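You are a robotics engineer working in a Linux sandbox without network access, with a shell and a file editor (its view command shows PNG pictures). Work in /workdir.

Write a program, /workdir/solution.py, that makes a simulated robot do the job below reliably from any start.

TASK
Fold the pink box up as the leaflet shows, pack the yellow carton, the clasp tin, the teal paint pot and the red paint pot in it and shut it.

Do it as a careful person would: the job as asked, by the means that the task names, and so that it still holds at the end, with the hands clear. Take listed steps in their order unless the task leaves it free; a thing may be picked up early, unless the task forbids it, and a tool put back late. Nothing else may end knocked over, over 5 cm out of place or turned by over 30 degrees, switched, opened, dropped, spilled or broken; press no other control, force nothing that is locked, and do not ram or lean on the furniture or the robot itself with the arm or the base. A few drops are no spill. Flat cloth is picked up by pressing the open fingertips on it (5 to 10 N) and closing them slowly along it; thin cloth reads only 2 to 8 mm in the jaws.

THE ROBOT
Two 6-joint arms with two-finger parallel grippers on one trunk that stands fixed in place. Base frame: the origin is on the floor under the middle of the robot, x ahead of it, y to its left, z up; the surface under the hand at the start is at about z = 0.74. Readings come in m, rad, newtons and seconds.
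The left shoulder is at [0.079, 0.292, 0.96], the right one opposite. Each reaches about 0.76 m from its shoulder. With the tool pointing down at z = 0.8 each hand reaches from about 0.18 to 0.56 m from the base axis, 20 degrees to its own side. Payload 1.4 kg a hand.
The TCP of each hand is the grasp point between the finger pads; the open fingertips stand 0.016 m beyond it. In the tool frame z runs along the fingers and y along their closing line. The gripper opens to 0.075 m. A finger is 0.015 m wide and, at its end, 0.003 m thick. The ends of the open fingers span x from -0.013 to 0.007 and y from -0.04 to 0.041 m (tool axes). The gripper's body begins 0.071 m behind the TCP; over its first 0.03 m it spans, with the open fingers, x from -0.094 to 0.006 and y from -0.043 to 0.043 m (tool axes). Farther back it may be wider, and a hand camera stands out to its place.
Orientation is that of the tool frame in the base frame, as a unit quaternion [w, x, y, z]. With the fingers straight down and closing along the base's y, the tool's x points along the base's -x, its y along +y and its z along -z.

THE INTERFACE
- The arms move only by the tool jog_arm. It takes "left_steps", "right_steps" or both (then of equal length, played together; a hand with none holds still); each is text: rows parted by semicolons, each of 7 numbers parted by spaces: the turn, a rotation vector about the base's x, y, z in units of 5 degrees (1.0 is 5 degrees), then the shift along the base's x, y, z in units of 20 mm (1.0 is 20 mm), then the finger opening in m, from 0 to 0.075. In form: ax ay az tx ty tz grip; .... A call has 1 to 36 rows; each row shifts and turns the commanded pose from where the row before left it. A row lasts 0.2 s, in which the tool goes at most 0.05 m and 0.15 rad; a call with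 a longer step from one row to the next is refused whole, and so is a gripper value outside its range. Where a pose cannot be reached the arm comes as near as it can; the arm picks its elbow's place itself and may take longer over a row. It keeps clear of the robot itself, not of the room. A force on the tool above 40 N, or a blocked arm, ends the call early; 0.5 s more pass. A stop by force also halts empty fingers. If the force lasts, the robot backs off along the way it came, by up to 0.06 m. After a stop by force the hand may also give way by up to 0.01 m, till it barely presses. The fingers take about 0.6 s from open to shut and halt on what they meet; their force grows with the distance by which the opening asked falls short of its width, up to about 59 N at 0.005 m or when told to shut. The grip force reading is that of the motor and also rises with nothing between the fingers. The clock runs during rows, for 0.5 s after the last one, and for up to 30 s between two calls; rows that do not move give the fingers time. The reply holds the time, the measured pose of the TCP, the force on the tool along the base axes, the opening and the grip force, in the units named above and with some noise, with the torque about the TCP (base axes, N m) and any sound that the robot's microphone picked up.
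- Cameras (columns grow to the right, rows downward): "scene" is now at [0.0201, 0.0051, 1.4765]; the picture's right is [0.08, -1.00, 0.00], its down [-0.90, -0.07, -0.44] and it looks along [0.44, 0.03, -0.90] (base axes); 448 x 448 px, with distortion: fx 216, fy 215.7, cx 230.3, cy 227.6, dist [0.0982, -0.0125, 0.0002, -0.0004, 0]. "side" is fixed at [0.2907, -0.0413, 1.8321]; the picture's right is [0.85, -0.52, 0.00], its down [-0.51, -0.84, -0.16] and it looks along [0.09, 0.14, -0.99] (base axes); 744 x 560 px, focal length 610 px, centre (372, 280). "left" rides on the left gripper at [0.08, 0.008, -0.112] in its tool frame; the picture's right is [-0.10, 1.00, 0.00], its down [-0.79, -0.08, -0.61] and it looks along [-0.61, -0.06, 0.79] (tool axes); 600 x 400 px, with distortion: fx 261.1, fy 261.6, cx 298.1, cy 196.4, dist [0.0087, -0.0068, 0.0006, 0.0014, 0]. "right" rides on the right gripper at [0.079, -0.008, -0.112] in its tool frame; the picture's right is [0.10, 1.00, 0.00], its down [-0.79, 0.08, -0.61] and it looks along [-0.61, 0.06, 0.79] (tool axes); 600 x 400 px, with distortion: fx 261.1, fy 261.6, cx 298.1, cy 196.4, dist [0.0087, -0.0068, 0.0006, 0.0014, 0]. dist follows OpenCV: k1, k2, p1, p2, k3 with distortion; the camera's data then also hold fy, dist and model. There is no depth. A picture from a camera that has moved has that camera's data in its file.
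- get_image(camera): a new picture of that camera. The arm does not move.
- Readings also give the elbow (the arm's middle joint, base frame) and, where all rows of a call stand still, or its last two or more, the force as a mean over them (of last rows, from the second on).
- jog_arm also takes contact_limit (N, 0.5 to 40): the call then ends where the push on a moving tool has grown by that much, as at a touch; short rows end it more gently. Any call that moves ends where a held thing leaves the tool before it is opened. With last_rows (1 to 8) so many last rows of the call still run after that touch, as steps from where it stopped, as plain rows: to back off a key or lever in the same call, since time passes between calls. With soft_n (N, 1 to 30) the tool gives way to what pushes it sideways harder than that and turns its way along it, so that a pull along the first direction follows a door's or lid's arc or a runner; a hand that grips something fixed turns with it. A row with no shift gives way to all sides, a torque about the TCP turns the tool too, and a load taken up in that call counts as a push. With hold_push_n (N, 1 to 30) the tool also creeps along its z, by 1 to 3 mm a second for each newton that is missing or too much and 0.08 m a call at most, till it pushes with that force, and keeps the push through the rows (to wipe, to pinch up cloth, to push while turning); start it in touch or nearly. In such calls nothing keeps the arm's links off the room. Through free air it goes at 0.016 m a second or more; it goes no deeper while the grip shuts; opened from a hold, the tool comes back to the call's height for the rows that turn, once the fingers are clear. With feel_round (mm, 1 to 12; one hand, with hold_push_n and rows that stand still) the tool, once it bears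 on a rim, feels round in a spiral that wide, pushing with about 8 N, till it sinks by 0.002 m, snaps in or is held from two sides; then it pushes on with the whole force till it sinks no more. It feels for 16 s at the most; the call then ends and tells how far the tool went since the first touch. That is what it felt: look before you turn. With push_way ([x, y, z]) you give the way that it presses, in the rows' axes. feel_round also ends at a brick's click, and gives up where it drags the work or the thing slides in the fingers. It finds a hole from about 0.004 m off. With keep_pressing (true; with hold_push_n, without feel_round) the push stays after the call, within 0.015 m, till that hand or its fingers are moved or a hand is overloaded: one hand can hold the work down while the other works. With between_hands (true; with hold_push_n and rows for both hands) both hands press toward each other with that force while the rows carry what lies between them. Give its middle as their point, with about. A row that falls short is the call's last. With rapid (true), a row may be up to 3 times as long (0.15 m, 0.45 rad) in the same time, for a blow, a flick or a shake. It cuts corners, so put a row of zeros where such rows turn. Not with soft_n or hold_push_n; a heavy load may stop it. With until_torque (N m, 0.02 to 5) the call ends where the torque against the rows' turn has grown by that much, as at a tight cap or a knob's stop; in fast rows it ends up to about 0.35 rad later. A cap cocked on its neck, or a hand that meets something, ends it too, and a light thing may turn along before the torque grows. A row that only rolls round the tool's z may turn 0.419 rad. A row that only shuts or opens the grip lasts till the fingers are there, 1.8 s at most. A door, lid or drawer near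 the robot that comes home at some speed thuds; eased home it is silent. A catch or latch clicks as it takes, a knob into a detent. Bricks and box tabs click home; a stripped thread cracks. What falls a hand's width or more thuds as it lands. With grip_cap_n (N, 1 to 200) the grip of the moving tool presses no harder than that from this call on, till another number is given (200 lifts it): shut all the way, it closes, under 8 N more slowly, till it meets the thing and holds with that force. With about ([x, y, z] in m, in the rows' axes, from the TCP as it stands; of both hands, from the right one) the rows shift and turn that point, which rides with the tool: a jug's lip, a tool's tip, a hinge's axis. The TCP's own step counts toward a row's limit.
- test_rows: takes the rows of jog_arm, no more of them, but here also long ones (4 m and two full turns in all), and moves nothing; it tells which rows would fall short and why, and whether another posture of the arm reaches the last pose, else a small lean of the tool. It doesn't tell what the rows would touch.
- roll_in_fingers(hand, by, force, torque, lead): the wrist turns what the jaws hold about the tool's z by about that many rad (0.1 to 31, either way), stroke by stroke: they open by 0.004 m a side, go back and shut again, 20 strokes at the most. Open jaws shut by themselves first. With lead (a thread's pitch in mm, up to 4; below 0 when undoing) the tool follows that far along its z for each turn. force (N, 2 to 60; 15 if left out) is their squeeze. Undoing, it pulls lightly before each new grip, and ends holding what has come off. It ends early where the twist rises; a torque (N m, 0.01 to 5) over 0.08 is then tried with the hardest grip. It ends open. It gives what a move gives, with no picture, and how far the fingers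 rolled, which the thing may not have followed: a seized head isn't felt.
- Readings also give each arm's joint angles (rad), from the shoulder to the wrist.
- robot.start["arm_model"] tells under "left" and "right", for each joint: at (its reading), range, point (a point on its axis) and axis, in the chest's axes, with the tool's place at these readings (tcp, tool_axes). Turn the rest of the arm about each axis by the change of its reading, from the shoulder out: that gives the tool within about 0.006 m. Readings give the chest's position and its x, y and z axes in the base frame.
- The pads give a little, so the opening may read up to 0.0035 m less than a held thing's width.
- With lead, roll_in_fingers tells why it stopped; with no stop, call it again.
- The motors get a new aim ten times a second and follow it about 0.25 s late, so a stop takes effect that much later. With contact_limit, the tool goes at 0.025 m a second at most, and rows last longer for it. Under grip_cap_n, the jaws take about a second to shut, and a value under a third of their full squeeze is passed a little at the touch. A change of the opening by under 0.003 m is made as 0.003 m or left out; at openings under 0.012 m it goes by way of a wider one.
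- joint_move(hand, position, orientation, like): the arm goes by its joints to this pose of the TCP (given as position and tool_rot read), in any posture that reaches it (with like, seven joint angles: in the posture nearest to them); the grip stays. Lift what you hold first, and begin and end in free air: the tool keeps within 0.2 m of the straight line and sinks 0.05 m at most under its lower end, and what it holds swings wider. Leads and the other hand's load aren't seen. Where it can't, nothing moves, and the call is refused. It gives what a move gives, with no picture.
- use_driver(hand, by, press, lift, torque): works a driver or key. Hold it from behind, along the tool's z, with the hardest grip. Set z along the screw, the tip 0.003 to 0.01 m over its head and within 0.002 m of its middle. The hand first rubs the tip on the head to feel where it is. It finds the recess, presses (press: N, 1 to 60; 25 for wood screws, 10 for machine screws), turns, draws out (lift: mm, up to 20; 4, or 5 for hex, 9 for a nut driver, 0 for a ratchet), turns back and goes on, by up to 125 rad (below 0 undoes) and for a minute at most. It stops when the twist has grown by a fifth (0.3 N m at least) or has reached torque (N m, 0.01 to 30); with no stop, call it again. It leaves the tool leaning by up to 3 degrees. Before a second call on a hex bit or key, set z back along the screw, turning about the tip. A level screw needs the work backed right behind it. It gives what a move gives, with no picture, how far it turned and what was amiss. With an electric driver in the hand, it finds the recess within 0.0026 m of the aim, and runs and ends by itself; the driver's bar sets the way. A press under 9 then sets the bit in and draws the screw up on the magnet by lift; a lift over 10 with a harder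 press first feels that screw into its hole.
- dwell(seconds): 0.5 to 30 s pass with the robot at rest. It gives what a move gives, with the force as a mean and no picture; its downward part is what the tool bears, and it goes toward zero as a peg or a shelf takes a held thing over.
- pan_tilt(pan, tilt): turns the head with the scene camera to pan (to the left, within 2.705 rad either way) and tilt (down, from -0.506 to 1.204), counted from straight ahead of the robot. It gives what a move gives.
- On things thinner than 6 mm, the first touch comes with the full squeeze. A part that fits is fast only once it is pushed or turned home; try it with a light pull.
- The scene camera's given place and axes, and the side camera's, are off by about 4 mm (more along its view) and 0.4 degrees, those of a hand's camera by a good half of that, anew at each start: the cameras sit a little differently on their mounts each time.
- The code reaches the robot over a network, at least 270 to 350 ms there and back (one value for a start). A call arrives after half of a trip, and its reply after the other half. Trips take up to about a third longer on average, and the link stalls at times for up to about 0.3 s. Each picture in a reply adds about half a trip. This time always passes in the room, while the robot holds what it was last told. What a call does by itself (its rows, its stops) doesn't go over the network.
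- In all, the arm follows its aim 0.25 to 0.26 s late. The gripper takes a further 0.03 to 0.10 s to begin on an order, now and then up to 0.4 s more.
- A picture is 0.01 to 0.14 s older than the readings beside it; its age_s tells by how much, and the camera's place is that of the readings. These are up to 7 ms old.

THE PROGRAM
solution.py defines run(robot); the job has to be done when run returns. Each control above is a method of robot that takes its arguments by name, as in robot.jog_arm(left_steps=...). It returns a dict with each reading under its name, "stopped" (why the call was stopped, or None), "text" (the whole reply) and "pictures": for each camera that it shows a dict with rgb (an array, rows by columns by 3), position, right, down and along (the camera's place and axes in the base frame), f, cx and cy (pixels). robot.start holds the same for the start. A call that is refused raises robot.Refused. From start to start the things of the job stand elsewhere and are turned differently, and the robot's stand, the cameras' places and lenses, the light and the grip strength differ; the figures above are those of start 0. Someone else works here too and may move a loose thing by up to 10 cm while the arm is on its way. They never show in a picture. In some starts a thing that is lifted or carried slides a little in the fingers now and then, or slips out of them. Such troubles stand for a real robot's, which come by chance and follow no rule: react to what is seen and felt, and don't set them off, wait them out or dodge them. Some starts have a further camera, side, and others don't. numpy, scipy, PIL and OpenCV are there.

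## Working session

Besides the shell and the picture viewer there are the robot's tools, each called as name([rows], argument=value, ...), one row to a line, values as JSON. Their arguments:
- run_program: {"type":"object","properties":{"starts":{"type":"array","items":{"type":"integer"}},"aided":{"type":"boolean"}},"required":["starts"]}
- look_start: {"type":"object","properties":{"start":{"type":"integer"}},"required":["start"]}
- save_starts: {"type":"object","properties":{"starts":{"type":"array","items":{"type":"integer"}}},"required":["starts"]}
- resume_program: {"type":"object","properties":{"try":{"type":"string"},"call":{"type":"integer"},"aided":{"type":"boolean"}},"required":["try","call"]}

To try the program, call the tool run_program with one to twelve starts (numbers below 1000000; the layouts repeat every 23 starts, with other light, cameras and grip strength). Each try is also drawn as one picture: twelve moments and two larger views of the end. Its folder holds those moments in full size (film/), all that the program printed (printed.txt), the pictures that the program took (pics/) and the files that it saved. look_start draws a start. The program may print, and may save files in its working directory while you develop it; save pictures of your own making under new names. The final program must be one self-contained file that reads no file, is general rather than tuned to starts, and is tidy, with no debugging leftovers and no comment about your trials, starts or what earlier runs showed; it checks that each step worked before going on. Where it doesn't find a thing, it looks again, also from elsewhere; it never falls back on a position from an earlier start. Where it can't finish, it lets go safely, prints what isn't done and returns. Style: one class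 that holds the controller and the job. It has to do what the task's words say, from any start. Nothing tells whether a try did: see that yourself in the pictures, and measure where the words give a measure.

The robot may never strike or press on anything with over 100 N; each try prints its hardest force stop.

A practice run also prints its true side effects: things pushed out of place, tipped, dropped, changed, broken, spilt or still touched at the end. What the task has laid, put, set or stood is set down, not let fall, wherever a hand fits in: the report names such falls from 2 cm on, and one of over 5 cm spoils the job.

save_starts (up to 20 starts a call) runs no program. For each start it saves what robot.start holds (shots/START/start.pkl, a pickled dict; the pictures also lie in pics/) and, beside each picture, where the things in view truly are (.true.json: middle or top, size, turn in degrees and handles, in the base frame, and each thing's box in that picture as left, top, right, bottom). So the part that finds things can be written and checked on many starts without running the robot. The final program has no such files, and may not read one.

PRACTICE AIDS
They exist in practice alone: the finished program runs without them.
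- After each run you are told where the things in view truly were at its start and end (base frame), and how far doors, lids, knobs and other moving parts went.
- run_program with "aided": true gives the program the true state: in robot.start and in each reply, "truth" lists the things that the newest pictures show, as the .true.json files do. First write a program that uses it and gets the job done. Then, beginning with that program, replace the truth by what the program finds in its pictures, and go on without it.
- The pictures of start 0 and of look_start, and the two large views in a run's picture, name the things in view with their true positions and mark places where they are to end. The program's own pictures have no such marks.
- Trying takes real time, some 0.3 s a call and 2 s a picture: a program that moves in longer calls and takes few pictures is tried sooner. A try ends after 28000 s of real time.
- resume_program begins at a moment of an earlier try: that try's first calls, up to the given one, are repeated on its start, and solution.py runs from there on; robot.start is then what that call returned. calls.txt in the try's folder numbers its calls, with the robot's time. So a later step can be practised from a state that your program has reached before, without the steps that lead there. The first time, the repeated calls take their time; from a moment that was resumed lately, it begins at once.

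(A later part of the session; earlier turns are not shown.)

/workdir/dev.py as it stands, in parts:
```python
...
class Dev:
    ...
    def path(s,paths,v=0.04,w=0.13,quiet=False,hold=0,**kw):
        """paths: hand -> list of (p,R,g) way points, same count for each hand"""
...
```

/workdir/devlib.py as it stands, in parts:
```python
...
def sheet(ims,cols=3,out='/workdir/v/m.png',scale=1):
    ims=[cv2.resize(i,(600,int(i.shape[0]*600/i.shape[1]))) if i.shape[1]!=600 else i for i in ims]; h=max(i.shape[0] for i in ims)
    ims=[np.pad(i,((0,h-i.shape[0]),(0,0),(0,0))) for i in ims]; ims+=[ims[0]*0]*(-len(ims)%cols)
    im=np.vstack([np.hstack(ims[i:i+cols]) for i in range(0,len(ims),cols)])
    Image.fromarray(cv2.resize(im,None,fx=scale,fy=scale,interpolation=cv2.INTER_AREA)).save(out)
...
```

View /workdir/runs/104_start182/film.png

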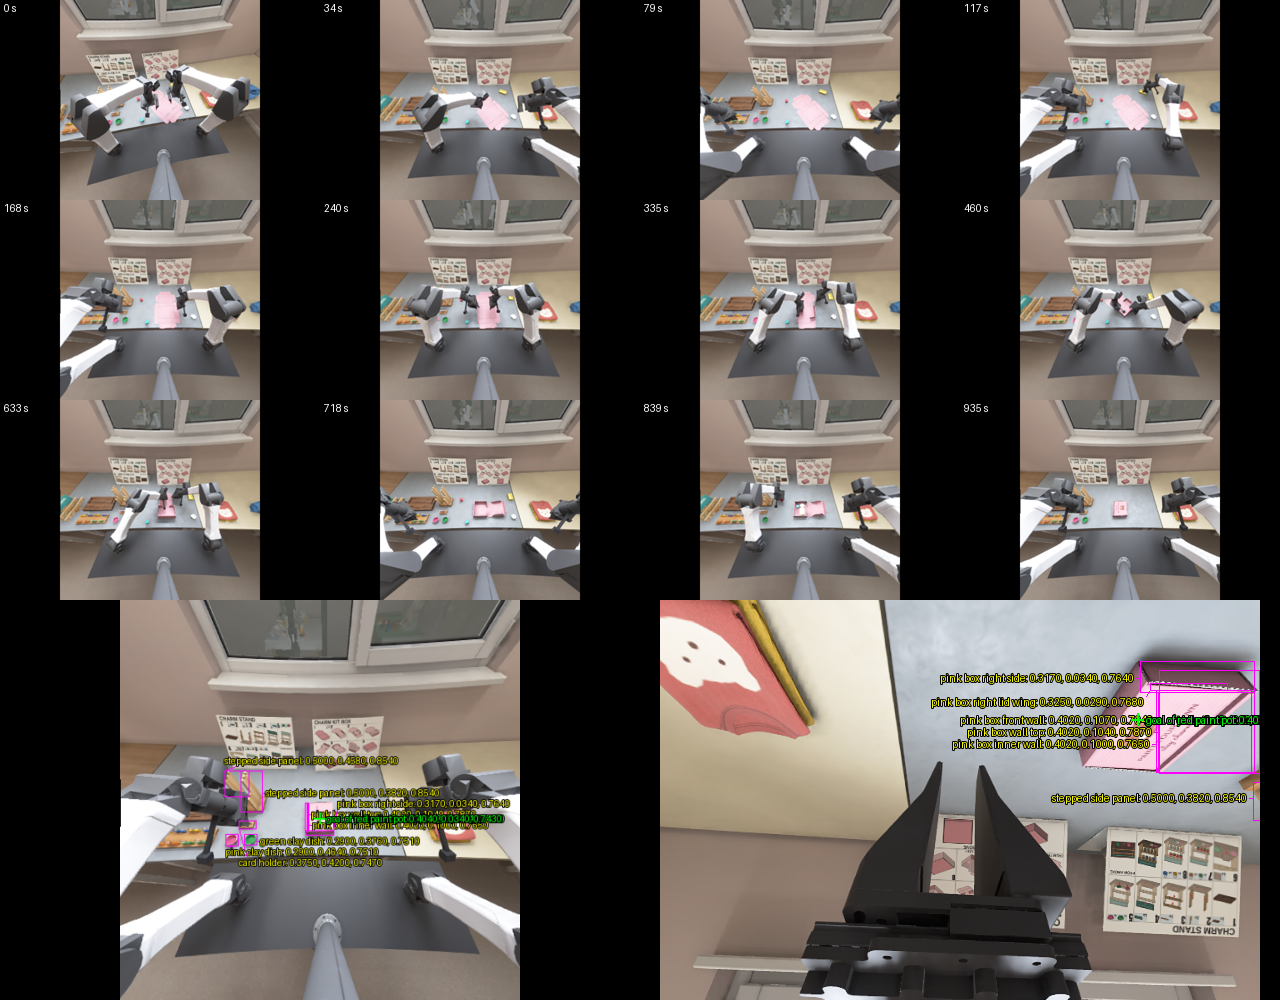

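```bash
cd /workdir && cat > /tmp/ends.py <<'E'
import sys,glob; sys.path.insert(0,'/workdir')
from devlib import *
ims=[]
for run in sorted(glob.glob('/workdir/runs/%s_start*'%sys.argv[1])):
    fs=sorted(glob.glob(run+'/pics/*_right.png')+glob.glob(run+'/pics/*_left.png'),key=lambda f:int(os.path.basename(f).split('_')[0]))
    for f in fs[-2:]:
        im=np.array(Image.open(f).convert('RGB'))[:340,70:530].copy(); cv2.putText(im,run[-3:],(5,25),0,0.9,(255,0,0),2); ims.append(im)
sheet(ims,cols=6,scale=0.5)
E
python /tmp/ends.py 104; cat runs/104_start*/printed.txt | sort | uniq -c
```

```text
     12 The box is folded, packed and shut.
```

View /workdir/v/m.png

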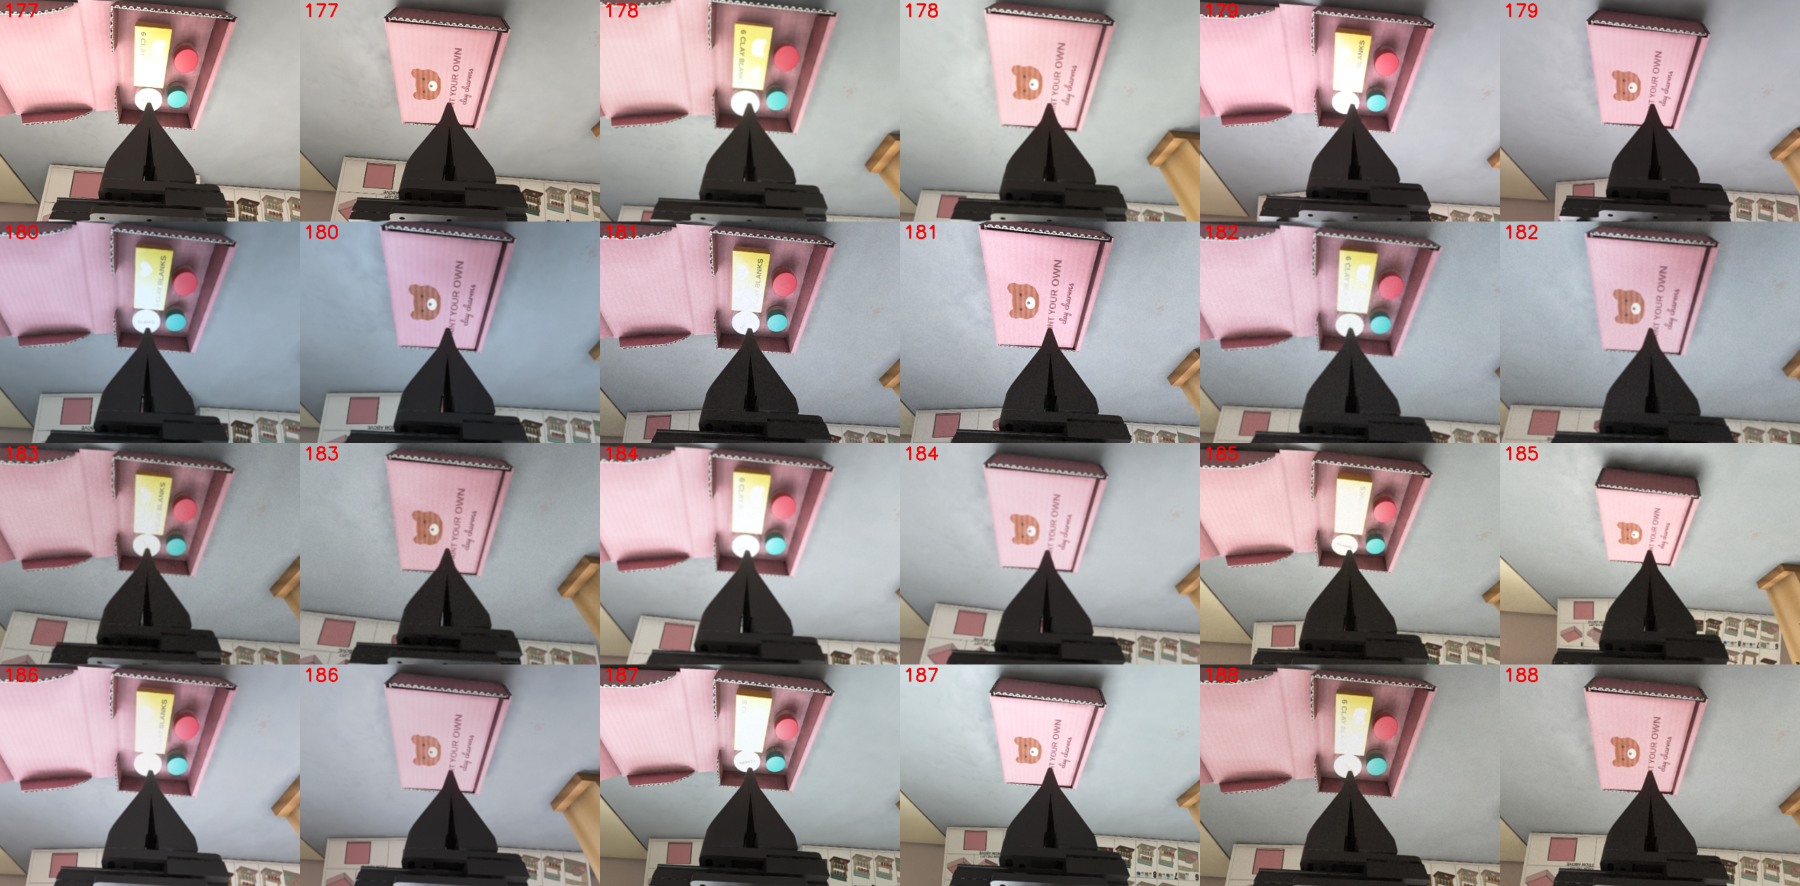

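run_program(starts=[189,190,191,192,193,194,195,196,197,198,199,200])

```text
start 189: the program ran to its end; ended at 1014 s after 502 calls; force stops 0; side effects: none; picture: runs/105_start189/film.png
truly, at the start (base frame, m): pink box middle [0.464, 0.082, 0.741], turned -109.0 degrees; yellow carton middle [0.5, -0.147, 0.753], turned -98.0 degrees; pink box inside top [0.466, 0.081, 0.743], turned -109.0 degrees; clasp tin middle [0.609, -0.164, 0.751], turned -147.0 degrees; teal paint pot middle [0.469, 0.329, 0.756], turned 139.0 degrees; red paint pot middle [0.483, 0.265, 0.756], turned 140.0 degrees; pink box left front ear middle [0.407, 0.216, 0.741], turned to -0.0 degrees (shut 90.0, open 0.0); pink box wall top middle [0.35, 0.12, 0.741], turned to -0.0 degrees (shut 90.0, open 0.0); pink box inner wall middle [0.326, 0.128, 0.741], turned to 0.0 degrees (shut 90.0, open 0.0); pink box front wall middle [0.375, 0.112, 0.741], turned to -0.0 degrees (shut 90.0, open 0.0); pink box left side middle [0.499, 0.185, 0.741], turned to 0.0 degrees (shut 90.0, open 0.0); folded t-shirt middle [0.45, -0.513, 0.771], turned -89.0 degrees; folded t-shirt middle [0.441, -0.51, 0.75], turned -91.0 degrees; pink box right front ear middle [0.338, 0.009, 0.741], turned to -0.0 degrees (shut 90.0, open 0.0); pink box left back ear middle [0.588, 0.155, 0.741], turned to 0.0 degrees (shut 90.0, open 0.0); pink box back wall middle [0.554, 0.051, 0.741], turned to -0.0 degrees (shut 90.0, open 0.0)
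truly, at the end (base frame, m): pink box middle [0.397, 0.109, 0.741], turned -180.0 degrees; yellow carton middle [0.368, 0.089, 0.756], turned -179.0 degrees; pink box inside top [0.397, 0.107, 0.743], turned -180.0 degrees; clasp tin middle [0.439, 0.089, 0.754], turned -162.0 degrees; teal paint pot middle [0.431, 0.141, 0.759], turned 50.0 degrees; red paint pot middle [0.365, 0.141, 0.759], turned 96.0 degrees; pink box right front ear middle [0.338, 0.177, 0.764], turned to 89.6 degrees (shut 90.0, open 0.0); pink box wall top middle [0.396, 0.177, 0.787], turned to 81.9 degrees (shut 90.0, open 0.0); pink box front wall middle [0.396, 0.181, 0.764], turned to 89.4 degrees (shut 90.0, open 0.0); pink box right side middle [0.31, 0.108, 0.764], turned to 89.4 degrees (shut 90.0, open 0.0); pink box inner wall middle [0.396, 0.173, 0.765], turned to 97.1 degrees (shut 90.0, open 0.0); pink box right lid wing middle [0.317, 0.104, 0.767], turned to 99.9 degrees (shut 90.0, open 0.0); pink box lid flap middle [0.396, 0.169, 0.763], turned to 86.5 degrees (shut 90.0, open 0.0); pink box lid middle [0.397, 0.103, 0.784], turned to 93.5 degrees (shut 90.0, open 0.0); pink box left front ear middle [0.454, 0.177, 0.764], turned to 89.6 degrees (shut 90.0, open 0.0); green clay dish middle [0.34, 0.476, 0.751], turned -90.0 degrees
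truly, parts that move: pink box left front ear turns from 90 (shut) to 0 (open) degrees: -0 at the start, -30 to 151.3 on the way, 89.6 at the end; pink box wall top turns from 90 (shut) to 0 (open) degrees: -0 at the start, -0 to 98.1 on the way, 81.9 at the end; pink box inner wall turns from 90 (shut) to 0 (open) degrees: 0 at the start, 0 to 108.8 on the way, 97.1 at the end; pink box front wall turns from 90 (shut) to 0 (open) degrees: -0 at the start, -0 to 90.7 on the way, 89.4 at the end; pink box left side turns from 90 (shut) to 0 (open) degrees: 0 at the start, -0.1 to 147.7 on the way, 89.9 at the end; pink box right front ear turns from 90 (shut) to 0 (open) degrees: -0 at the start, -35 to 150 on the way, 89.6 at the end; pink box left back ear turns from 90 (shut) to 0 (open) degrees: 0 at the start, -29.9 to 165.8 on the way, 89.5 at the end; pink box back wall turns from 90 (shut) to 0 (open) degrees: -0 at the start, -0 to 90.6 on the way, 88.7 at the end
The box is folded, packed and shut.

start 190: the program ran to its end; ended at 1002 s after 521 calls; force stops 0; side effects: none; picture: runs/105_start190/film.png
truly, at the start (base frame, m): pink box middle [0.42, -0.022, 0.741], turned -106.0 degrees; yellow carton middle [0.284, -0.298, 0.753], turned -34.0 degrees; pink box inside top [0.422, -0.023, 0.743], turned -106.0 degrees; clasp tin middle [0.523, -0.281, 0.751], turned -56.0 degrees; teal paint pot middle [0.553, 0.125, 0.756], turned 108.0 degrees; red paint pot middle [0.29, 0.164, 0.756], turned -164.0 degrees; pink box left front ear middle [0.358, 0.11, 0.741], turned to -0.0 degrees (shut 90.0, open 0.0); pink box inner wall middle [0.281, 0.018, 0.741], turned to 0.0 degrees (shut 90.0, open 0.0); pink box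 wall top middle [0.305, 0.011, 0.741], turned to -0.0 degrees (shut 90.0, open 0.0); pink box right side middle [0.39, -0.127, 0.741], turned to 0.0 degrees (shut 90.0, open 0.0); pink box front wall middle [0.33, 0.004, 0.741], turned to -0.0 degrees (shut 90.0, open 0.0); pink box right front ear middle [0.297, -0.1, 0.741], turned to -0.0 degrees (shut 90.0, open 0.0); pink box left side middle [0.451, 0.083, 0.741], turned to 0.0 degrees (shut 90.0, open 0.0); pink box right back ear middle [0.48, -0.153, 0.741], turned to 0.0 degrees (shut 90.0, open 0.0); green clay dish middle [0.29, 0.326, 0.751], turned -90.0 degrees; stepped side panel middle [0.5, 0.332, 0.854], turned -90.0 degrees
truly, at the end (base frame, m): pink box middle [0.402, 0.04, 0.741], turned -180.0 degrees; yellow carton middle [0.375, 0.02, 0.756], turned 0.0 degrees; pink box inside top [0.402, 0.038, 0.743], turned -180.0 degrees; clasp tin middle [0.443, 0.02, 0.754], turned -56.0 degrees; teal paint pot middle [0.435, 0.073, 0.759], turned 32.0 degrees; red paint pot middle [0.372, 0.07, 0.759], turned 166.0 degrees; green clay dish middle [0.29, 0.326, 0.751], turned -90.0 degrees; price tag middle [0.375, 0.37, 0.765], turned -90.0 degrees; pink clay dish middle [0.29, 0.414, 0.751], turned -90.0 degrees; card holder middle [0.375, 0.37, 0.747], turned -90.0 degrees; stepped side panel middle [0.5, 0.332, 0.854], turned -90.0 degrees; pink box right front ear middle [0.344, 0.108, 0.764], turned to 89.6 degrees (shut 90.0, open 0.0); pink box wall top middle [0.402, 0.109, 0.787], turned to 81.6 degrees (shut 90.0, open 0.0); stepped side panel middle [0.5, 0.408, 0.854], turned -90.0 degrees; pink box front wall middle [0.402, 0.112, 0.764], turned to 89.4 degrees (shut 90.0, open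 0.0); pink box inner wall middle [0.402, 0.105, 0.765], turned to 97.4 degrees (shut 90.0, open 0.0)
truly, parts that move: pink box left front ear turns from 90 (shut) to 0 (open) degrees: -0 at the start, -19.1 to 154 on the way, 89.6 at the end; pink box inner wall turns from 90 (shut) to 0 (open) degrees: 0 at the start, 0 to 110 on the way, 97.4 at the end; pink box wall top turns from 90 (shut) to 0 (open) degrees: -0 at the start, -0 to 97.9 on the way, 81.6 at the end; pink box right side turns from 90 (shut) to 0 (open) degrees: 0 at the start, 0 to 153.6 on the way, 89.6 at the end; pink box front wall turns from 90 (shut) to 0 (open) degrees: -0 at the start, -0 to 90.8 on the way, 89.4 at the end; pink box right front ear turns from 90 (shut) to 0 (open) degrees: -0 at the start, -52.1 to 147.1 on the way, 89.6 at the end; pink box left side turns from 90 (shut) to 0 (open) degrees: 0 at the start, -0.1 to 143.4 on the way, 89.5 at the end; pink box right back ear turns from 90 (shut) to 0 (open) degrees: 0 at the start, -52.1 to 162.4 on the way, 89.4 at the end
The box is folded, packed and shut.

start 191: the program ran to its end; ended at 982 s after 502 calls; force stops 0; side effects: none; picture: runs/105_start191/film.png
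truly, at the start (base frame, m): pink box middle [0.454, 0.056, 0.741], turned -90.0 degrees; yellow carton middle [0.575, -0.137, 0.753], turned 44.0 degrees; pink box inside top [0.456, 0.056, 0.743], turned -90.0 degrees; clasp tin middle [0.394, -0.148, 0.751], turned 115.0 degrees; teal paint pot middle [0.393, 0.245, 0.756], turned 75.0 degrees; red paint pot middle [0.547, 0.218, 0.756], turned -141.0 degrees; pink box left front ear middle [0.358, 0.166, 0.741], turned to -0.0 degrees (shut 90.0, open 0.0); pink box right front ear middle [0.356, -0.052, 0.741], turned to -0.0 degrees (shut 90.0, open 0.0); pink box left side middle [0.455, 0.165, 0.741], turned to 0.0 degrees (shut 90.0, open 0.0); pink box wall top middle [0.334, 0.057, 0.741], turned to -0.0 degrees (shut 90.0, open 0.0); pink box inner wall middle [0.308, 0.057, 0.741], turned to -0.0 degrees (shut 90.0, open 0.0); pink box front wall middle [0.36, 0.057, 0.741], turned to -0.0 degrees (shut 90.0, open 0.0); pink box right side middle [0.453, -0.053, 0.741], turned to 0.0 degrees (shut 90.0, open 0.0); pink box left back ear middle [0.548, 0.164, 0.741], turned to 0.0 degrees (shut 90.0, open 0.0); green clay dish middle [0.39, 0.476, 0.751], turned -90.0 degrees; pink box right back ear middle [0.547, -0.053, 0.741], turned to 0.0 degrees (shut 90.0, open 0.0)
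truly, at the end (base frame, m): pink box middle [0.402, 0.108, 0.741], turned -179.0 degrees; yellow carton middle [0.374, 0.088, 0.756], turned 1.0 degrees; pink box inside top [0.402, 0.106, 0.743], turned -179.0 degrees; clasp tin middle [0.445, 0.09, 0.754], turned 86.0 degrees; teal paint pot middle [0.437, 0.138, 0.759], turned -7.0 degrees; red paint pot middle [0.372, 0.135, 0.759], turned 144.0 degrees; pink box wall top middle [0.401, 0.176, 0.787], turned to 80.8 degrees (shut 90.0, open 0.0); pink box front wall middle [0.401, 0.179, 0.764], turned to 89.4 degrees (shut 90.0, open 0.0); pink box inner wall middle [0.401, 0.172, 0.765], turned to 98.2 degrees (shut 90.0, open 0.0); pink box right side middle [0.315, 0.106, 0.764], turned to 89.4 degrees (shut 90.0, open 0.0); pink box right lid wing middle [0.323, 0.103, 0.767], turned to 99.7 degrees (shut 90.0, open 0.0); pink box lid flap middle [0.401, 0.168, 0.763], turned to 86.7 degrees (shut 90.0, open 0.0); pink box lid middle [0.402, 0.102, 0.784], turned to 93.3 degrees (shut 90.0, open 0.0); pink box left front ear middle [0.459, 0.177, 0.764], turned to 89.6 degrees (shut 90.0, open 0.0); pink box right back ear middle [0.341, 0.038, 0.764], turned to 89.5 degrees (shut 90.0, open 0.0); pink box left lid wing middle [0.481, 0.105, 0.767], turned to 100.0 degrees (shut 90.0, open 0.0)
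truly, parts that move: pink box left front ear turns from 90 (shut) to 0 (open) degrees: -0 at the start, -16.8 to 152 on the way, 89.6 at the end; pink box right front ear turns from 90 (shut) to 0 (open) degrees: -0 at the start, -49.6 to 150.7 on the way, 89.6 at the end; pink box left side turns from 90 (shut) to 0 (open) degrees: 0 at the start, 0 to 142.4 on the way, 89.6 at the end; pink box wall top turns from 90 (shut) to 0 (open) degrees: -0 at the start, -0 to 98.6 on the way, 80.8 at the end; pink box inner wall turns from 90 (shut) to 0 (open) degrees: -0 at the start, -0 to 110.8 on the way, 98.2 at the end; pink box front wall turns from 90 (shut) to 0 (open) degrees: -0 at the start, -2.4 to 90.7 on the way, 89.4 at the end; pink box right side turns from 90 (shut) to 0 (open) degrees: 0 at the start, -0.1 to 152.9 on the way, 89.4 at the end; pink box left back ear turns from 90 (shut) to 0 (open) degrees: 0 at the start, -16.7 to 163 on the way, 89.5 at the end
The box is folded, packed and shut.

start 192: the program ran to its end; ended at 903 s after 459 calls; force stops 0; side effects: none; picture: runs/105_start192/film.png
truly, at the start (base frame, m): pink box middle [0.367, -0.072, 0.741], turned -124.0 degrees; yellow carton middle [0.317, -0.326, 0.753], turned 88.0 degrees; pink box inside top [0.368, -0.073, 0.743], turned -124.0 degrees; clasp tin middle [0.401, -0.284, 0.751], turned -143.0 degrees; teal paint pot middle [0.264, 0.167, 0.756], turned 110.0 degrees; red paint pot middle [0.439, 0.219, 0.756], turned -175.0 degrees; pink box inner wall middle [0.246, 0.01, 0.741], turned to 0.0 degrees (shut 90.0, open 0.0); pink box wall top middle [0.267, -0.005, 0.741], turned to -0.0 degrees (shut 90.0, open 0.0); pink box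 front wall middle [0.289, -0.019, 0.741], turned to -0.0 degrees (shut 90.0, open 0.0); pink box right back ear middle [0.383, -0.215, 0.741], turned to 0.0 degrees (shut 90.0, open 0.0); pink box right side middle [0.305, -0.163, 0.741], turned to 0.0 degrees (shut 90.0, open 0.0); pink box left front ear middle [0.348, 0.072, 0.741], turned to -0.0 degrees (shut 90.0, open 0.0); pink box right lid wing middle [0.465, -0.259, 0.741], turned to 0.0 degrees (shut 90.0, open 0.0); pink box right front ear middle [0.225, -0.108, 0.741], turned to -0.0 degrees (shut 90.0, open 0.0); pink box left side middle [0.428, 0.018, 0.741], turned to 0.0 degrees (shut 90.0, open 0.0); pink box back wall middle [0.445, -0.125, 0.741], turned to -0.0 degrees (shut 90.0, open 0.0)
truly, at the end (base frame, m): pink box middle [0.405, 0.033, 0.741], turned -179.0 degrees; yellow carton middle [0.381, 0.014, 0.756], turned 1.0 degrees; pink box inside top [0.405, 0.032, 0.743], turned -179.0 degrees; clasp tin middle [0.45, 0.012, 0.754], turned -143.0 degrees; teal paint pot middle [0.436, 0.064, 0.759], turned 95.0 degrees; red paint pot middle [0.374, 0.06, 0.759], turned 111.0 degrees; green clay dish middle [0.24, 0.326, 0.751], turned -90.0 degrees; stepped side panel middle [0.45, 0.332, 0.854], turned -90.0 degrees; price tag middle [0.325, 0.37, 0.765], turned -90.0 degrees; card holder middle [0.325, 0.37, 0.747], turned -90.0 degrees; stepped side panel middle [0.45, 0.408, 0.854], turned -90.0 degrees; pink clay dish middle [0.24, 0.414, 0.751], turned -90.0 degrees; pink box right front ear middle [0.346, 0.101, 0.764], turned to 89.6 degrees (shut 90.0, open 0.0); pink box wall top middle [0.404, 0.102, 0.787], turned to 81.2 degrees (shut 90.0, open 0.0); pink box front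 wall middle [0.404, 0.105, 0.764], turned to 89.4 degrees (shut 90.0, open 0.0); panel holder middle [0.45, 0.37, 0.752], turned -90.0 degrees
truly, parts that move: pink box inner wall turns from 90 (shut) to 0 (open) degrees: 0 at the start, 0 to 109.1 on the way, 97.7 at the end; pink box wall top turns from 90 (shut) to 0 (open) degrees: -0 at the start, -0 to 98 on the way, 81.2 at the end; pink box front wall turns from 90 (shut) to 0 (open) degrees: -0 at the start, -0 to 90.7 on the way, 89.4 at the end; pink box right back ear turns from 90 (shut) to 0 (open) degrees: 0 at the start, -63.5 to 163.8 on the way, 89.4 at the end; pink box right side turns from 90 (shut) to 0 (open) degrees: 0 at the start, 0 to 156.9 on the way, 89.8 at the end; pink box left front ear turns from 90 (shut) to 0 (open) degrees: -0 at the start, -20.4 to 147.9 on the way, 89.6 at the end; pink box right lid wing turns from 90 (shut) to 0 (open) degrees: 0 at the start, -0.1 to 172 on the way, 100.2 at the end; pink box right front ear turns from 90 (shut) to 0 (open) degrees: -0 at the start, -63.6 to 149.6 on the way, 89.6 at the end
The box is folded, packed and shut.

start 193: the program ran to its end; ended at 951 s after 498 calls; force stops 0; side effects: none; picture: runs/105_start193/film.png
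truly, at the start (base frame, m): pink box middle [0.443, -0.021, 0.741], turned -63.0 degrees; yellow carton middle [0.352, -0.284, 0.753], turned 135.0 degrees; pink box inside top [0.444, -0.021, 0.743], turned -63.0 degrees; clasp tin middle [0.562, -0.253, 0.751], turned 146.0 degrees; teal paint pot middle [0.478, 0.301, 0.756], turned -1.0 degrees; red paint pot middle [0.339, 0.13, 0.756], turned 87.0 degrees; pink box left front ear middle [0.307, 0.031, 0.741], turned to -0.0 degrees (shut 90.0, open 0.0); pink box left side middle [0.393, 0.076, 0.741], turned to 0.0 degrees (shut 90.0, open 0.0); pink box front wall middle [0.359, -0.064, 0.741], turned to -0.0 degrees (shut 90.0, open 0.0); pink box wall top middle [0.336, -0.076, 0.741], turned to -0.0 degrees (shut 90.0, open 0.0); pink box left back ear middle [0.476, 0.118, 0.741], turned to 0.0 degrees (shut 90.0, open 0.0); pink box inner wall middle [0.313, -0.088, 0.741], turned to 0.0 degrees (shut 90.0, open 0.0); pink box right front ear middle [0.406, -0.163, 0.741], turned to -0.0 degrees (shut 90.0, open 0.0); pink box back wall middle [0.526, 0.022, 0.741], turned to -0.0 degrees (shut 90.0, open 0.0); pink box left lid wing middle [0.563, 0.152, 0.741], turned to 0.0 degrees (shut 90.0, open 0.0); pink box right side middle [0.492, -0.119, 0.741], turned to 0.0 degrees (shut 90.0, open 0.0)
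truly, at the end (base frame, m): pink box middle [0.4, 0.031, 0.741], turned -179.0 degrees; yellow carton middle [0.375, 0.013, 0.756], turned -179.0 degrees; pink box inside top [0.4, 0.029, 0.743], turned -179.0 degrees; clasp tin middle [0.446, 0.013, 0.754], turned 147.0 degrees; teal paint pot middle [0.432, 0.064, 0.759], turned -91.0 degrees; red paint pot middle [0.369, 0.066, 0.759], turned 87.0 degrees; green clay dish middle [0.34, 0.376, 0.751], turned -90.0 degrees; pink box right front ear middle [0.341, 0.099, 0.764], turned to 89.6 degrees (shut 90.0, open 0.0); pink box wall top middle [0.399, 0.099, 0.787], turned to 81.0 degrees (shut 90.0, open 0.0); price tag middle [0.425, 0.42, 0.765], turned -90.0 degrees; pink clay dish middle [0.34, 0.464, 0.751], turned -90.0 degrees; pink box front wall middle [0.399, 0.103, 0.764], turned to 89.4 degrees (shut 90.0, open 0.0); pink box inner wall middle [0.399, 0.095, 0.765], turned to 98.0 degrees (shut 90.0, open 0.0); pink box lid flap middle [0.399, 0.091, 0.763], turned to 84.9 degrees (shut 90.0, open 0.0); card holder middle [0.425, 0.42, 0.747], turned -90.0 degrees; pink box right side middle [0.313, 0.03, 0.764], turned to 89.6 degrees (shut 90.0, open 0.0)
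truly, parts that move: pink box left front ear turns from 90 (shut) to 0 (open) degrees: -0 at the start, -19.3 to 147 on the way, 89.6 at the end; pink box left side turns from 90 (shut) to 0 (open) degrees: 0 at the start, 0 to 143.6 on the way, 89.6 at the end; pink box front wall turns from 90 (shut) to 0 (open) degrees: -0 at the start, -0 to 90.7 on the way, 89.4 at the end; pink box wall top turns from 90 (shut) to 0 (open) degrees: -0 at the start, -0 to 98.3 on the way, 81 at the end; pink box left back ear turns from 90 (shut) to 0 (open) degrees: 0 at the start, -19.2 to 165.3 on the way, 89.4 at the end; pink box inner wall turns from 90 (shut) to 0 (open) degrees: 0 at the start, 0 to 107.7 on the way, 98 at the end; pink box right front ear turns from 90 (shut) to 0 (open) degrees: -0 at the start, -34.4 to 150.2 on the way, 89.6 at the end; pink box back wall turns from 90 (shut) to 0 (open) degrees: -0 at the start, -0 to 90.6 on the way, 87.4 at the end
The box is folded, packed and shut.

start 194: the program ran to its end; ended at 1139 s after 584 calls; force stops 0; side effects: none; picture: runs/105_start194/film.png
truly, at the start (base frame, m): pink box middle [0.364, 0.108, 0.741], turned -62.0 degrees; yellow carton middle [0.516, -0.107, 0.753], turned 5.0 degrees; pink box inside top [0.366, 0.108, 0.743], turned -62.0 degrees; clasp tin middle [0.356, -0.149, 0.751], turned 8.0 degrees; teal paint pot middle [0.207, 0.249, 0.756], turned 67.0 degrees; red paint pot middle [0.314, 0.336, 0.756], turned -92.0 degrees; folded t-shirt middle [0.35, -0.513, 0.771], turned -89.0 degrees; pink box left side middle [0.314, 0.204, 0.741], turned to 0.0 degrees (shut 90.0, open 0.0); pink box left back ear middle [0.396, 0.248, 0.741],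 turned to 0.0 degrees (shut 90.0, open 0.0); folded t-shirt middle [0.341, -0.51, 0.75], turned -91.0 degrees; pink box left front ear middle [0.228, 0.159, 0.741], turned to -0.0 degrees (shut 90.0, open 0.0); pink box back wall middle [0.448, 0.152, 0.741], turned to -0.0 degrees (shut 90.0, open 0.0); pink box left lid wing middle [0.483, 0.282, 0.741], turned to 0.0 degrees (shut 90.0, open 0.0); pink box front wall middle [0.281, 0.064, 0.741], turned to -0.0 degrees (shut 90.0, open 0.0); pink box wall top middle [0.258, 0.052, 0.741], turned to -0.0 degrees (shut 90.0, open 0.0); pink box lid middle [0.527, 0.193, 0.741], turned to -0.0 degrees (shut 90.0, open 0.0)
truly, at the end (base frame, m): pink box middle [0.4, 0.107, 0.741], turned 180.0 degrees; yellow carton middle [0.374, 0.089, 0.756], turned -1.0 degrees; pink box inside top [0.4, 0.105, 0.743], turned 180.0 degrees; clasp tin middle [0.445, 0.088, 0.754], turned -23.0 degrees; teal paint pot middle [0.433, 0.139, 0.759], turned -82.0 degrees; red paint pot middle [0.369, 0.138, 0.759], turned 116.0 degrees; pink box right front ear middle [0.342, 0.175, 0.764], turned to 89.6 degrees (shut 90.0, open 0.0); pink box wall top middle [0.4, 0.175, 0.787], turned to 88.8 degrees (shut 90.0, open 0.0); pink box front wall middle [0.4, 0.179, 0.764], turned to 89.3 degrees (shut 90.0, open 0.0); pink box right side middle [0.314, 0.107, 0.764], turned to 89.6 degrees (shut 90.0, open 0.0); pink box inner wall middle [0.4, 0.172, 0.764], turned to 90.3 degrees (shut 90.0, open 0.0); pink box right lid wing middle [0.321, 0.102, 0.767], turned to 99.3 degrees (shut 90.0, open 0.0); pink box lid flap middle [0.4, 0.167, 0.763], turned to 84.8 degrees (shut 90.0, open 0.0); pink box lid middle [0.4, 0.1, 0.784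], turned to 94.8 degrees (shut 90.0, open 0.0); green clay dish middle [0.24, 0.476, 0.751], turned -90.0 degrees; stepped side panel middle [0.45, 0.482, 0.854], turned -90.0 degrees
truly, parts that move: pink box left side turns from 90 (shut) to 0 (open) degrees: 0 at the start, 0 to 148.1 on the way, 90 at the end; pink box left back ear turns from 90 (shut) to 0 (open) degrees: 0 at the start, -31.6 to 162.6 on the way, 89.4 at the end; pink box left front ear turns from 90 (shut) to 0 (open) degrees: -0 at the start, -31.7 to 152.5 on the way, 89.6 at the end; pink box back wall turns from 90 (shut) to 0 (open) degrees: -0 at the start, -0.3 to 90.5 on the way, 87.4 at the end; pink box left lid wing turns from 90 (shut) to 0 (open) degrees: 0 at the start, -0.1 to 172 on the way, 98.9 at the end; pink box front wall turns from 90 (shut) to 0 (open) degrees: -0 at the start, -0 to 90.8 on the way, 89.3 at the end; pink box wall top turns from 90 (shut) to 0 (open) degrees: -0 at the start, -0 to 98 on the way, 88.8 at the end; pink box lid turns from 90 (shut) to 0 (open) degrees: -0 at the start, -0.8 to 94.8 on the way, 94.8 at the end
The box is folded, packed and shut.

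start 195: the program ran to its end; ended at 966 s after 497 calls; force stops 0; side effects: none; picture: runs/105_start195/film.png
truly, at the start (base frame, m): pink box middle [0.401, -0.045, 0.741], turned -85.0 degrees; yellow carton middle [0.39, -0.256, 0.753], turned 164.0 degrees; pink box inside top [0.402, -0.045, 0.743], turned -85.0 degrees; clasp tin middle [0.626, -0.236, 0.751], turned -83.0 degrees; teal paint pot middle [0.258, 0.203, 0.756], turned -8.0 degrees; red paint pot middle [0.453, 0.166, 0.756], turned 67.0 degrees; pink box left front ear middle [0.295, 0.056, 0.741], turned to -0.0 degrees (shut 90.0, open 0.0); pink box right front ear middle [0.313, -0.162, 0.741], turned to -0.0 degrees (shut 90.0, open 0.0); pink box wall top middle [0.281, -0.055, 0.741], turned to -0.0 degrees (shut 90.0, open 0.0); pink box inner wall middle [0.255, -0.057, 0.741], turned to 0.0 degrees (shut 90.0, open 0.0); pink box front wall middle [0.307, -0.053, 0.741], turned to -0.0 degrees (shut 90.0, open 0.0); pink box left side middle [0.392, 0.064, 0.741], turned to 0.0 degrees (shut 90.0, open 0.0); pink box right side middle [0.41, -0.154, 0.741], turned to 0.0 degrees (shut 90.0, open 0.0); pink box left back ear middle [0.485, 0.071, 0.741], turned to 0.0 degrees (shut 90.0, open 0.0); pink box right back ear middle [0.503, -0.146, 0.741], turned to 0.0 degrees (shut 90.0, open 0.0); pink box back wall middle [0.494, -0.037, 0.741], turned to -0.0 degrees (shut 90.0, open 0.0)
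truly, at the end (base frame, m): pink box middle [0.397, 0.033, 0.741], turned -179.0 degrees; yellow carton middle [0.372, 0.014, 0.756], turned -180.0 degrees; pink box inside top [0.397, 0.031, 0.743], turned -179.0 degrees; clasp tin middle [0.445, 0.013, 0.754], turned -81.0 degrees; teal paint pot middle [0.43, 0.065, 0.759], turned -23.0 degrees; red paint pot middle [0.365, 0.064, 0.759], turned -8.0 degrees; green clay dish middle [0.29, 0.376, 0.751], turned -90.0 degrees; price tag middle [0.375, 0.42, 0.765], turned -90.0 degrees; pink box wall top middle [0.396, 0.101, 0.787], turned to 81.3 degrees (shut 90.0, open 0.0); pink clay dish middle [0.29, 0.464, 0.751], turned -90.0 degrees; stepped side panel middle [0.5, 0.382, 0.854], turned -90.0 degrees; card holder middle [0.375, 0.42, 0.747], turned -90.0 degrees; pink box front wall middle [0.396, 0.105, 0.764], turned to 89.4 degrees (shut 90.0, open 0.0); pink box inner wall middle [0.396, 0.098, 0.765], turned to 97.7 degrees (shut 90.0, open 0.0); pink box lid flap middle [0.396, 0.094, 0.762], turned to 86.3 degrees (shut 90.0, open 0.0); pink box right side middle [0.31, 0.032, 0.764], turned to 89.5 degrees (shut 90.0, open 0.0)
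truly, parts that move: pink box left front ear turns from 90 (shut) to 0 (open) degrees: -0 at the start, -17.9 to 150.5 on the way, 89.6 at the end; pink box right front ear turns from 90 (shut) to 0 (open) degrees: -0 at the start, -42.3 to 149.1 on the way, 89.6 at the end; pink box wall top turns from 90 (shut) to 0 (open) degrees: -0 at the start, -0 to 98.2 on the way, 81.3 at the end; pink box inner wall turns from 90 (shut) to 0 (open) degrees: 0 at the start, 0 to 109.1 on the way, 97.7 at the end; pink box front wall turns from 90 (shut) to 0 (open) degrees: -0 at the start, -0 to 90.7 on the way, 89.4 at the end; pink box left side turns from 90 (shut) to 0 (open) degrees: 0 at the start, 0 to 143.1 on the way, 89.8 at the end; pink box right side turns from 90 (shut) to 0 (open) degrees: 0 at the start, 0 to 150.8 on the way, 89.5 at the end; pink box left back ear turns from 90 (shut) to 0 (open) degrees: 0 at the start, -17.9 to 166.5 on the way, 89.5 at the end
The box is folded, packed and shut.

start 196: the program ran to its end; ended at 1004 s after 543 calls; force stops 1, the hardest at 40 N; side effects: none; picture: runs/105_start196/film.png
truly, at the start (base frame, m): pink box middle [0.491, -0.089, 0.741], turned -29.0 degrees; yellow carton middle [0.289, -0.225, 0.753], turned 3.0 degrees; pink box inside top [0.492, -0.088, 0.743], turned -29.0 degrees; clasp tin middle [0.264, -0.104, 0.751], turned -89.0 degrees; teal paint pot middle [0.383, 0.337, 0.756], turned -53.0 degrees; red paint pot middle [0.405, 0.197, 0.756], turned -18.0 degrees; pink box left front ear middle [0.349, -0.12, 0.741], turned to -0.0 degrees (shut 90.0, open 0.0); pink box left side middle [0.396, -0.036, 0.741], turned to 0.0 degrees (shut 90.0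, open 0.0); pink box wall top middle [0.432, -0.194, 0.741], turned to -0.0 degrees (shut 90.0, open 0.0); pink box inner wall middle [0.419, -0.216, 0.741], turned to 0.0 degrees (shut 90.0, open 0.0); pink box front wall middle [0.445, -0.171, 0.741], turned to -0.0 degrees (shut 90.0, open 0.0); pink box left lid wing middle [0.497, 0.121, 0.741], turned to 0.0 degrees (shut 90.0, open 0.0); pink box left back ear middle [0.442, 0.046, 0.741], turned to 0.0 degrees (shut 90.0, open 0.0); stepped side panel middle [0.45, 0.432, 0.854], turned -90.0 degrees; pink box lid middle [0.581, 0.07, 0.741], turned to 0.0 degrees (shut 90.0, open 0.0); pink box right front ear middle [0.538, -0.227, 0.741], turned to -0.0 degrees (shut 90.0, open 0.0)
truly, at the end (base frame, m): pink box middle [0.395, 0.07, 0.741], turned 180.0 degrees; yellow carton middle [0.368, 0.053, 0.756], turned 0.0 degrees; pink box inside top [0.395, 0.068, 0.743], turned 180.0 degrees; clasp tin middle [0.437, 0.052, 0.754], turned -120.0 degrees; teal paint pot middle [0.429, 0.102, 0.759], turned -143.0 degrees; red paint pot middle [0.365, 0.102, 0.759], turned -93.0 degrees; green clay dish middle [0.24, 0.426, 0.751], turned -90.0 degrees; pink box wall top middle [0.396, 0.139, 0.787], turned to 81.0 degrees (shut 90.0, open 0.0); stepped side panel middle [0.45, 0.432, 0.854], turned -90.0 degrees; pink box front wall middle [0.396, 0.142, 0.764], turned to 89.4 degrees (shut 90.0, open 0.0); price tag middle [0.325, 0.47, 0.765], turned -90.0 degrees; pink box inner wall middle [0.396, 0.135, 0.765], turned to 98.0 degrees (shut 90.0, open 0.0); pink box lid flap middle [0.396, 0.131, 0.762], turned to 85.9 degrees (shut 90.0, open 0.0); pink box right side middle [0.309, 0.07, 0.764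], turned to 89.6 degrees (shut 90.0, open 0.0); pink box right lid wing middle [0.316, 0.066, 0.766], turned to 99.5 degrees (shut 90.0, open 0.0); card holder middle [0.325, 0.47, 0.747], turned -90.0 degrees
truly, parts that move: pink box left front ear turns from 90 (shut) to 0 (open) degrees: -0 at the start, -19.5 to 148.1 on the way, 89.6 at the end; pink box left side turns from 90 (shut) to 0 (open) degrees: 0 at the start, 0 to 143.7 on the way, 89.5 at the end; pink box wall top turns from 90 (shut) to 0 (open) degrees: -0 at the start, -0.1 to 98.2 on the way, 81 at the end; pink box inner wall turns from 90 (shut) to 0 (open) degrees: 0 at the start, 0 to 108.6 on the way, 98 at the end; pink box front wall turns from 90 (shut) to 0 (open) degrees: -0 at the start, -0 to 90.8 on the way, 89.4 at the end; pink box left lid wing turns from 90 (shut) to 0 (open) degrees: 0 at the start, -0.2 to 172 on the way, 99.2 at the end; pink box left back ear turns from 90 (shut) to 0 (open) degrees: 0 at the start, -19.4 to 162.5 on the way, 89.5 at the end; pink box lid turns from 90 (shut) to 0 (open) degrees: 0 at the start, -0.7 to 94.1 on the way, 94.1 at the end
The box is folded, packed and shut.

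start 197: the program ran to its end; ended at 995 s after 497 calls; force stops 0; side effects: none; picture: runs/105_start197/film.png
truly, at the start (base frame, m): pink box middle [0.47, 0.037, 0.741], turned -124.0 degrees; yellow carton middle [0.498, -0.249, 0.753], turned -66.0 degrees; pink box inside top [0.471, 0.036, 0.743], turned -124.0 degrees; clasp tin middle [0.342, -0.253, 0.751], turned -171.0 degrees; teal paint pot middle [0.502, 0.291, 0.756], turned 9.0 degrees; red paint pot middle [0.559, 0.239, 0.756], turned 113.0 degrees; pink clay dish middle [0.34, 0.514, 0.751], turned -90.0 degrees; green cat key ring middle [0.33, 0.637, 0.773], turned -90.0 degrees; price tag middle [0.425, 0.47, 0.765], turned -90.0 degrees; blue bear key ring middle [0.39, 0.637, 0.773], turned -90.0 degrees; green clay dish middle [0.34, 0.426, 0.751], turned -90.0 degrees; card holder middle [0.425, 0.47, 0.747], turned -90.0 degrees; stepped side panel middle [0.55, 0.508, 0.854], turned -90.0 degrees; stepped side panel middle [0.55, 0.432, 0.854], turned -90.0 degrees; key ring holder middle [0.36, 0.73, 0.747], turned -90.0 degrees; pink box right front ear middle [0.328, 0.001, 0.741], turned to -0.0 degrees (shut 90.0, open 0.0)
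truly, at the end (base frame, m): pink box middle [0.399, 0.065, 0.741], turned -180.0 degrees; yellow carton middle [0.373, 0.045, 0.756], turned 2.0 degrees; pink box inside top [0.399, 0.063, 0.743], turned -180.0 degrees; clasp tin middle [0.443, 0.045, 0.754], turned 159.0 degrees; teal paint pot middle [0.433, 0.097, 0.759], turned -81.0 degrees; red paint pot middle [0.369, 0.094, 0.759], turned 23.0 degrees; pink box right front ear middle [0.34, 0.133, 0.764], turned to 89.6 degrees (shut 90.0, open 0.0); pink box wall top middle [0.399, 0.133, 0.787], turned to 81.5 degrees (shut 90.0, open 0.0); green clay dish middle [0.34, 0.426, 0.751], turned -90.0 degrees; pink box front wall middle [0.398, 0.137, 0.764], turned to 89.4 degrees (shut 90.0, open 0.0); pink box inner wall middle [0.399, 0.129, 0.765], turned to 97.5 degrees (shut 90.0, open 0.0); pink box lid flap middle [0.399, 0.125, 0.762], turned to 84.4 degrees (shut 90.0, open 0.0); pink box right side middle [0.312, 0.064, 0.764], turned to 89.7 degrees (shut 90.0, open 0.0); pink box right lid wing middle [0.32, 0.059, 0.767], turned to 99.5 degrees (shut 90.0, open 0.0); pink box lid middle [0.399, 0.058, 0.783], turned to 95.2 degrees (shut 90.0, open 0.0); pink box left front ear middle [0.457, 0.134, 0.764], turned to 89.6 degrees (shut 90.0, open 0.0)
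truly, parts that move: pink box right front ear turns from 90 (shut) to 0 (open) degrees: -0 at the start, -59.7 to 149 on the way, 89.6 at the end; pink box inner wall turns from 90 (shut) to 0 (open) degrees: 0 at the start, 0 to 108.9 on the way, 97.5 at the end; pink box wall top turns from 90 (shut) to 0 (open) degrees: -0 at the start, -0 to 98.3 on the way, 81.5 at the end; pink box left front ear turns from 90 (shut) to 0 (open) degrees: -0 at the start, -15.8 to 150.1 on the way, 89.6 at the end; pink box front wall turns from 90 (shut) to 0 (open) degrees: -0 at the start, -0 to 90.7 on the way, 89.4 at the end; pink box right side turns from 90 (shut) to 0 (open) degrees: 0 at the start, 0 to 155.8 on the way, 89.7 at the end; pink box right back ear turns from 90 (shut) to 0 (open) degrees: 0 at the start, -59.6 to 165.8 on the way, 89.5 at the end; pink box back wall turns from 90 (shut) to 0 (open) degrees: -0 at the start, -0.1 to 90.6 on the way, 87.4 at the end
The box is folded, packed and shut.

start 198: the program ran to its end; ended at 959 s after 498 calls; force stops 0; side effects: none; picture: runs/105_start198/film.png
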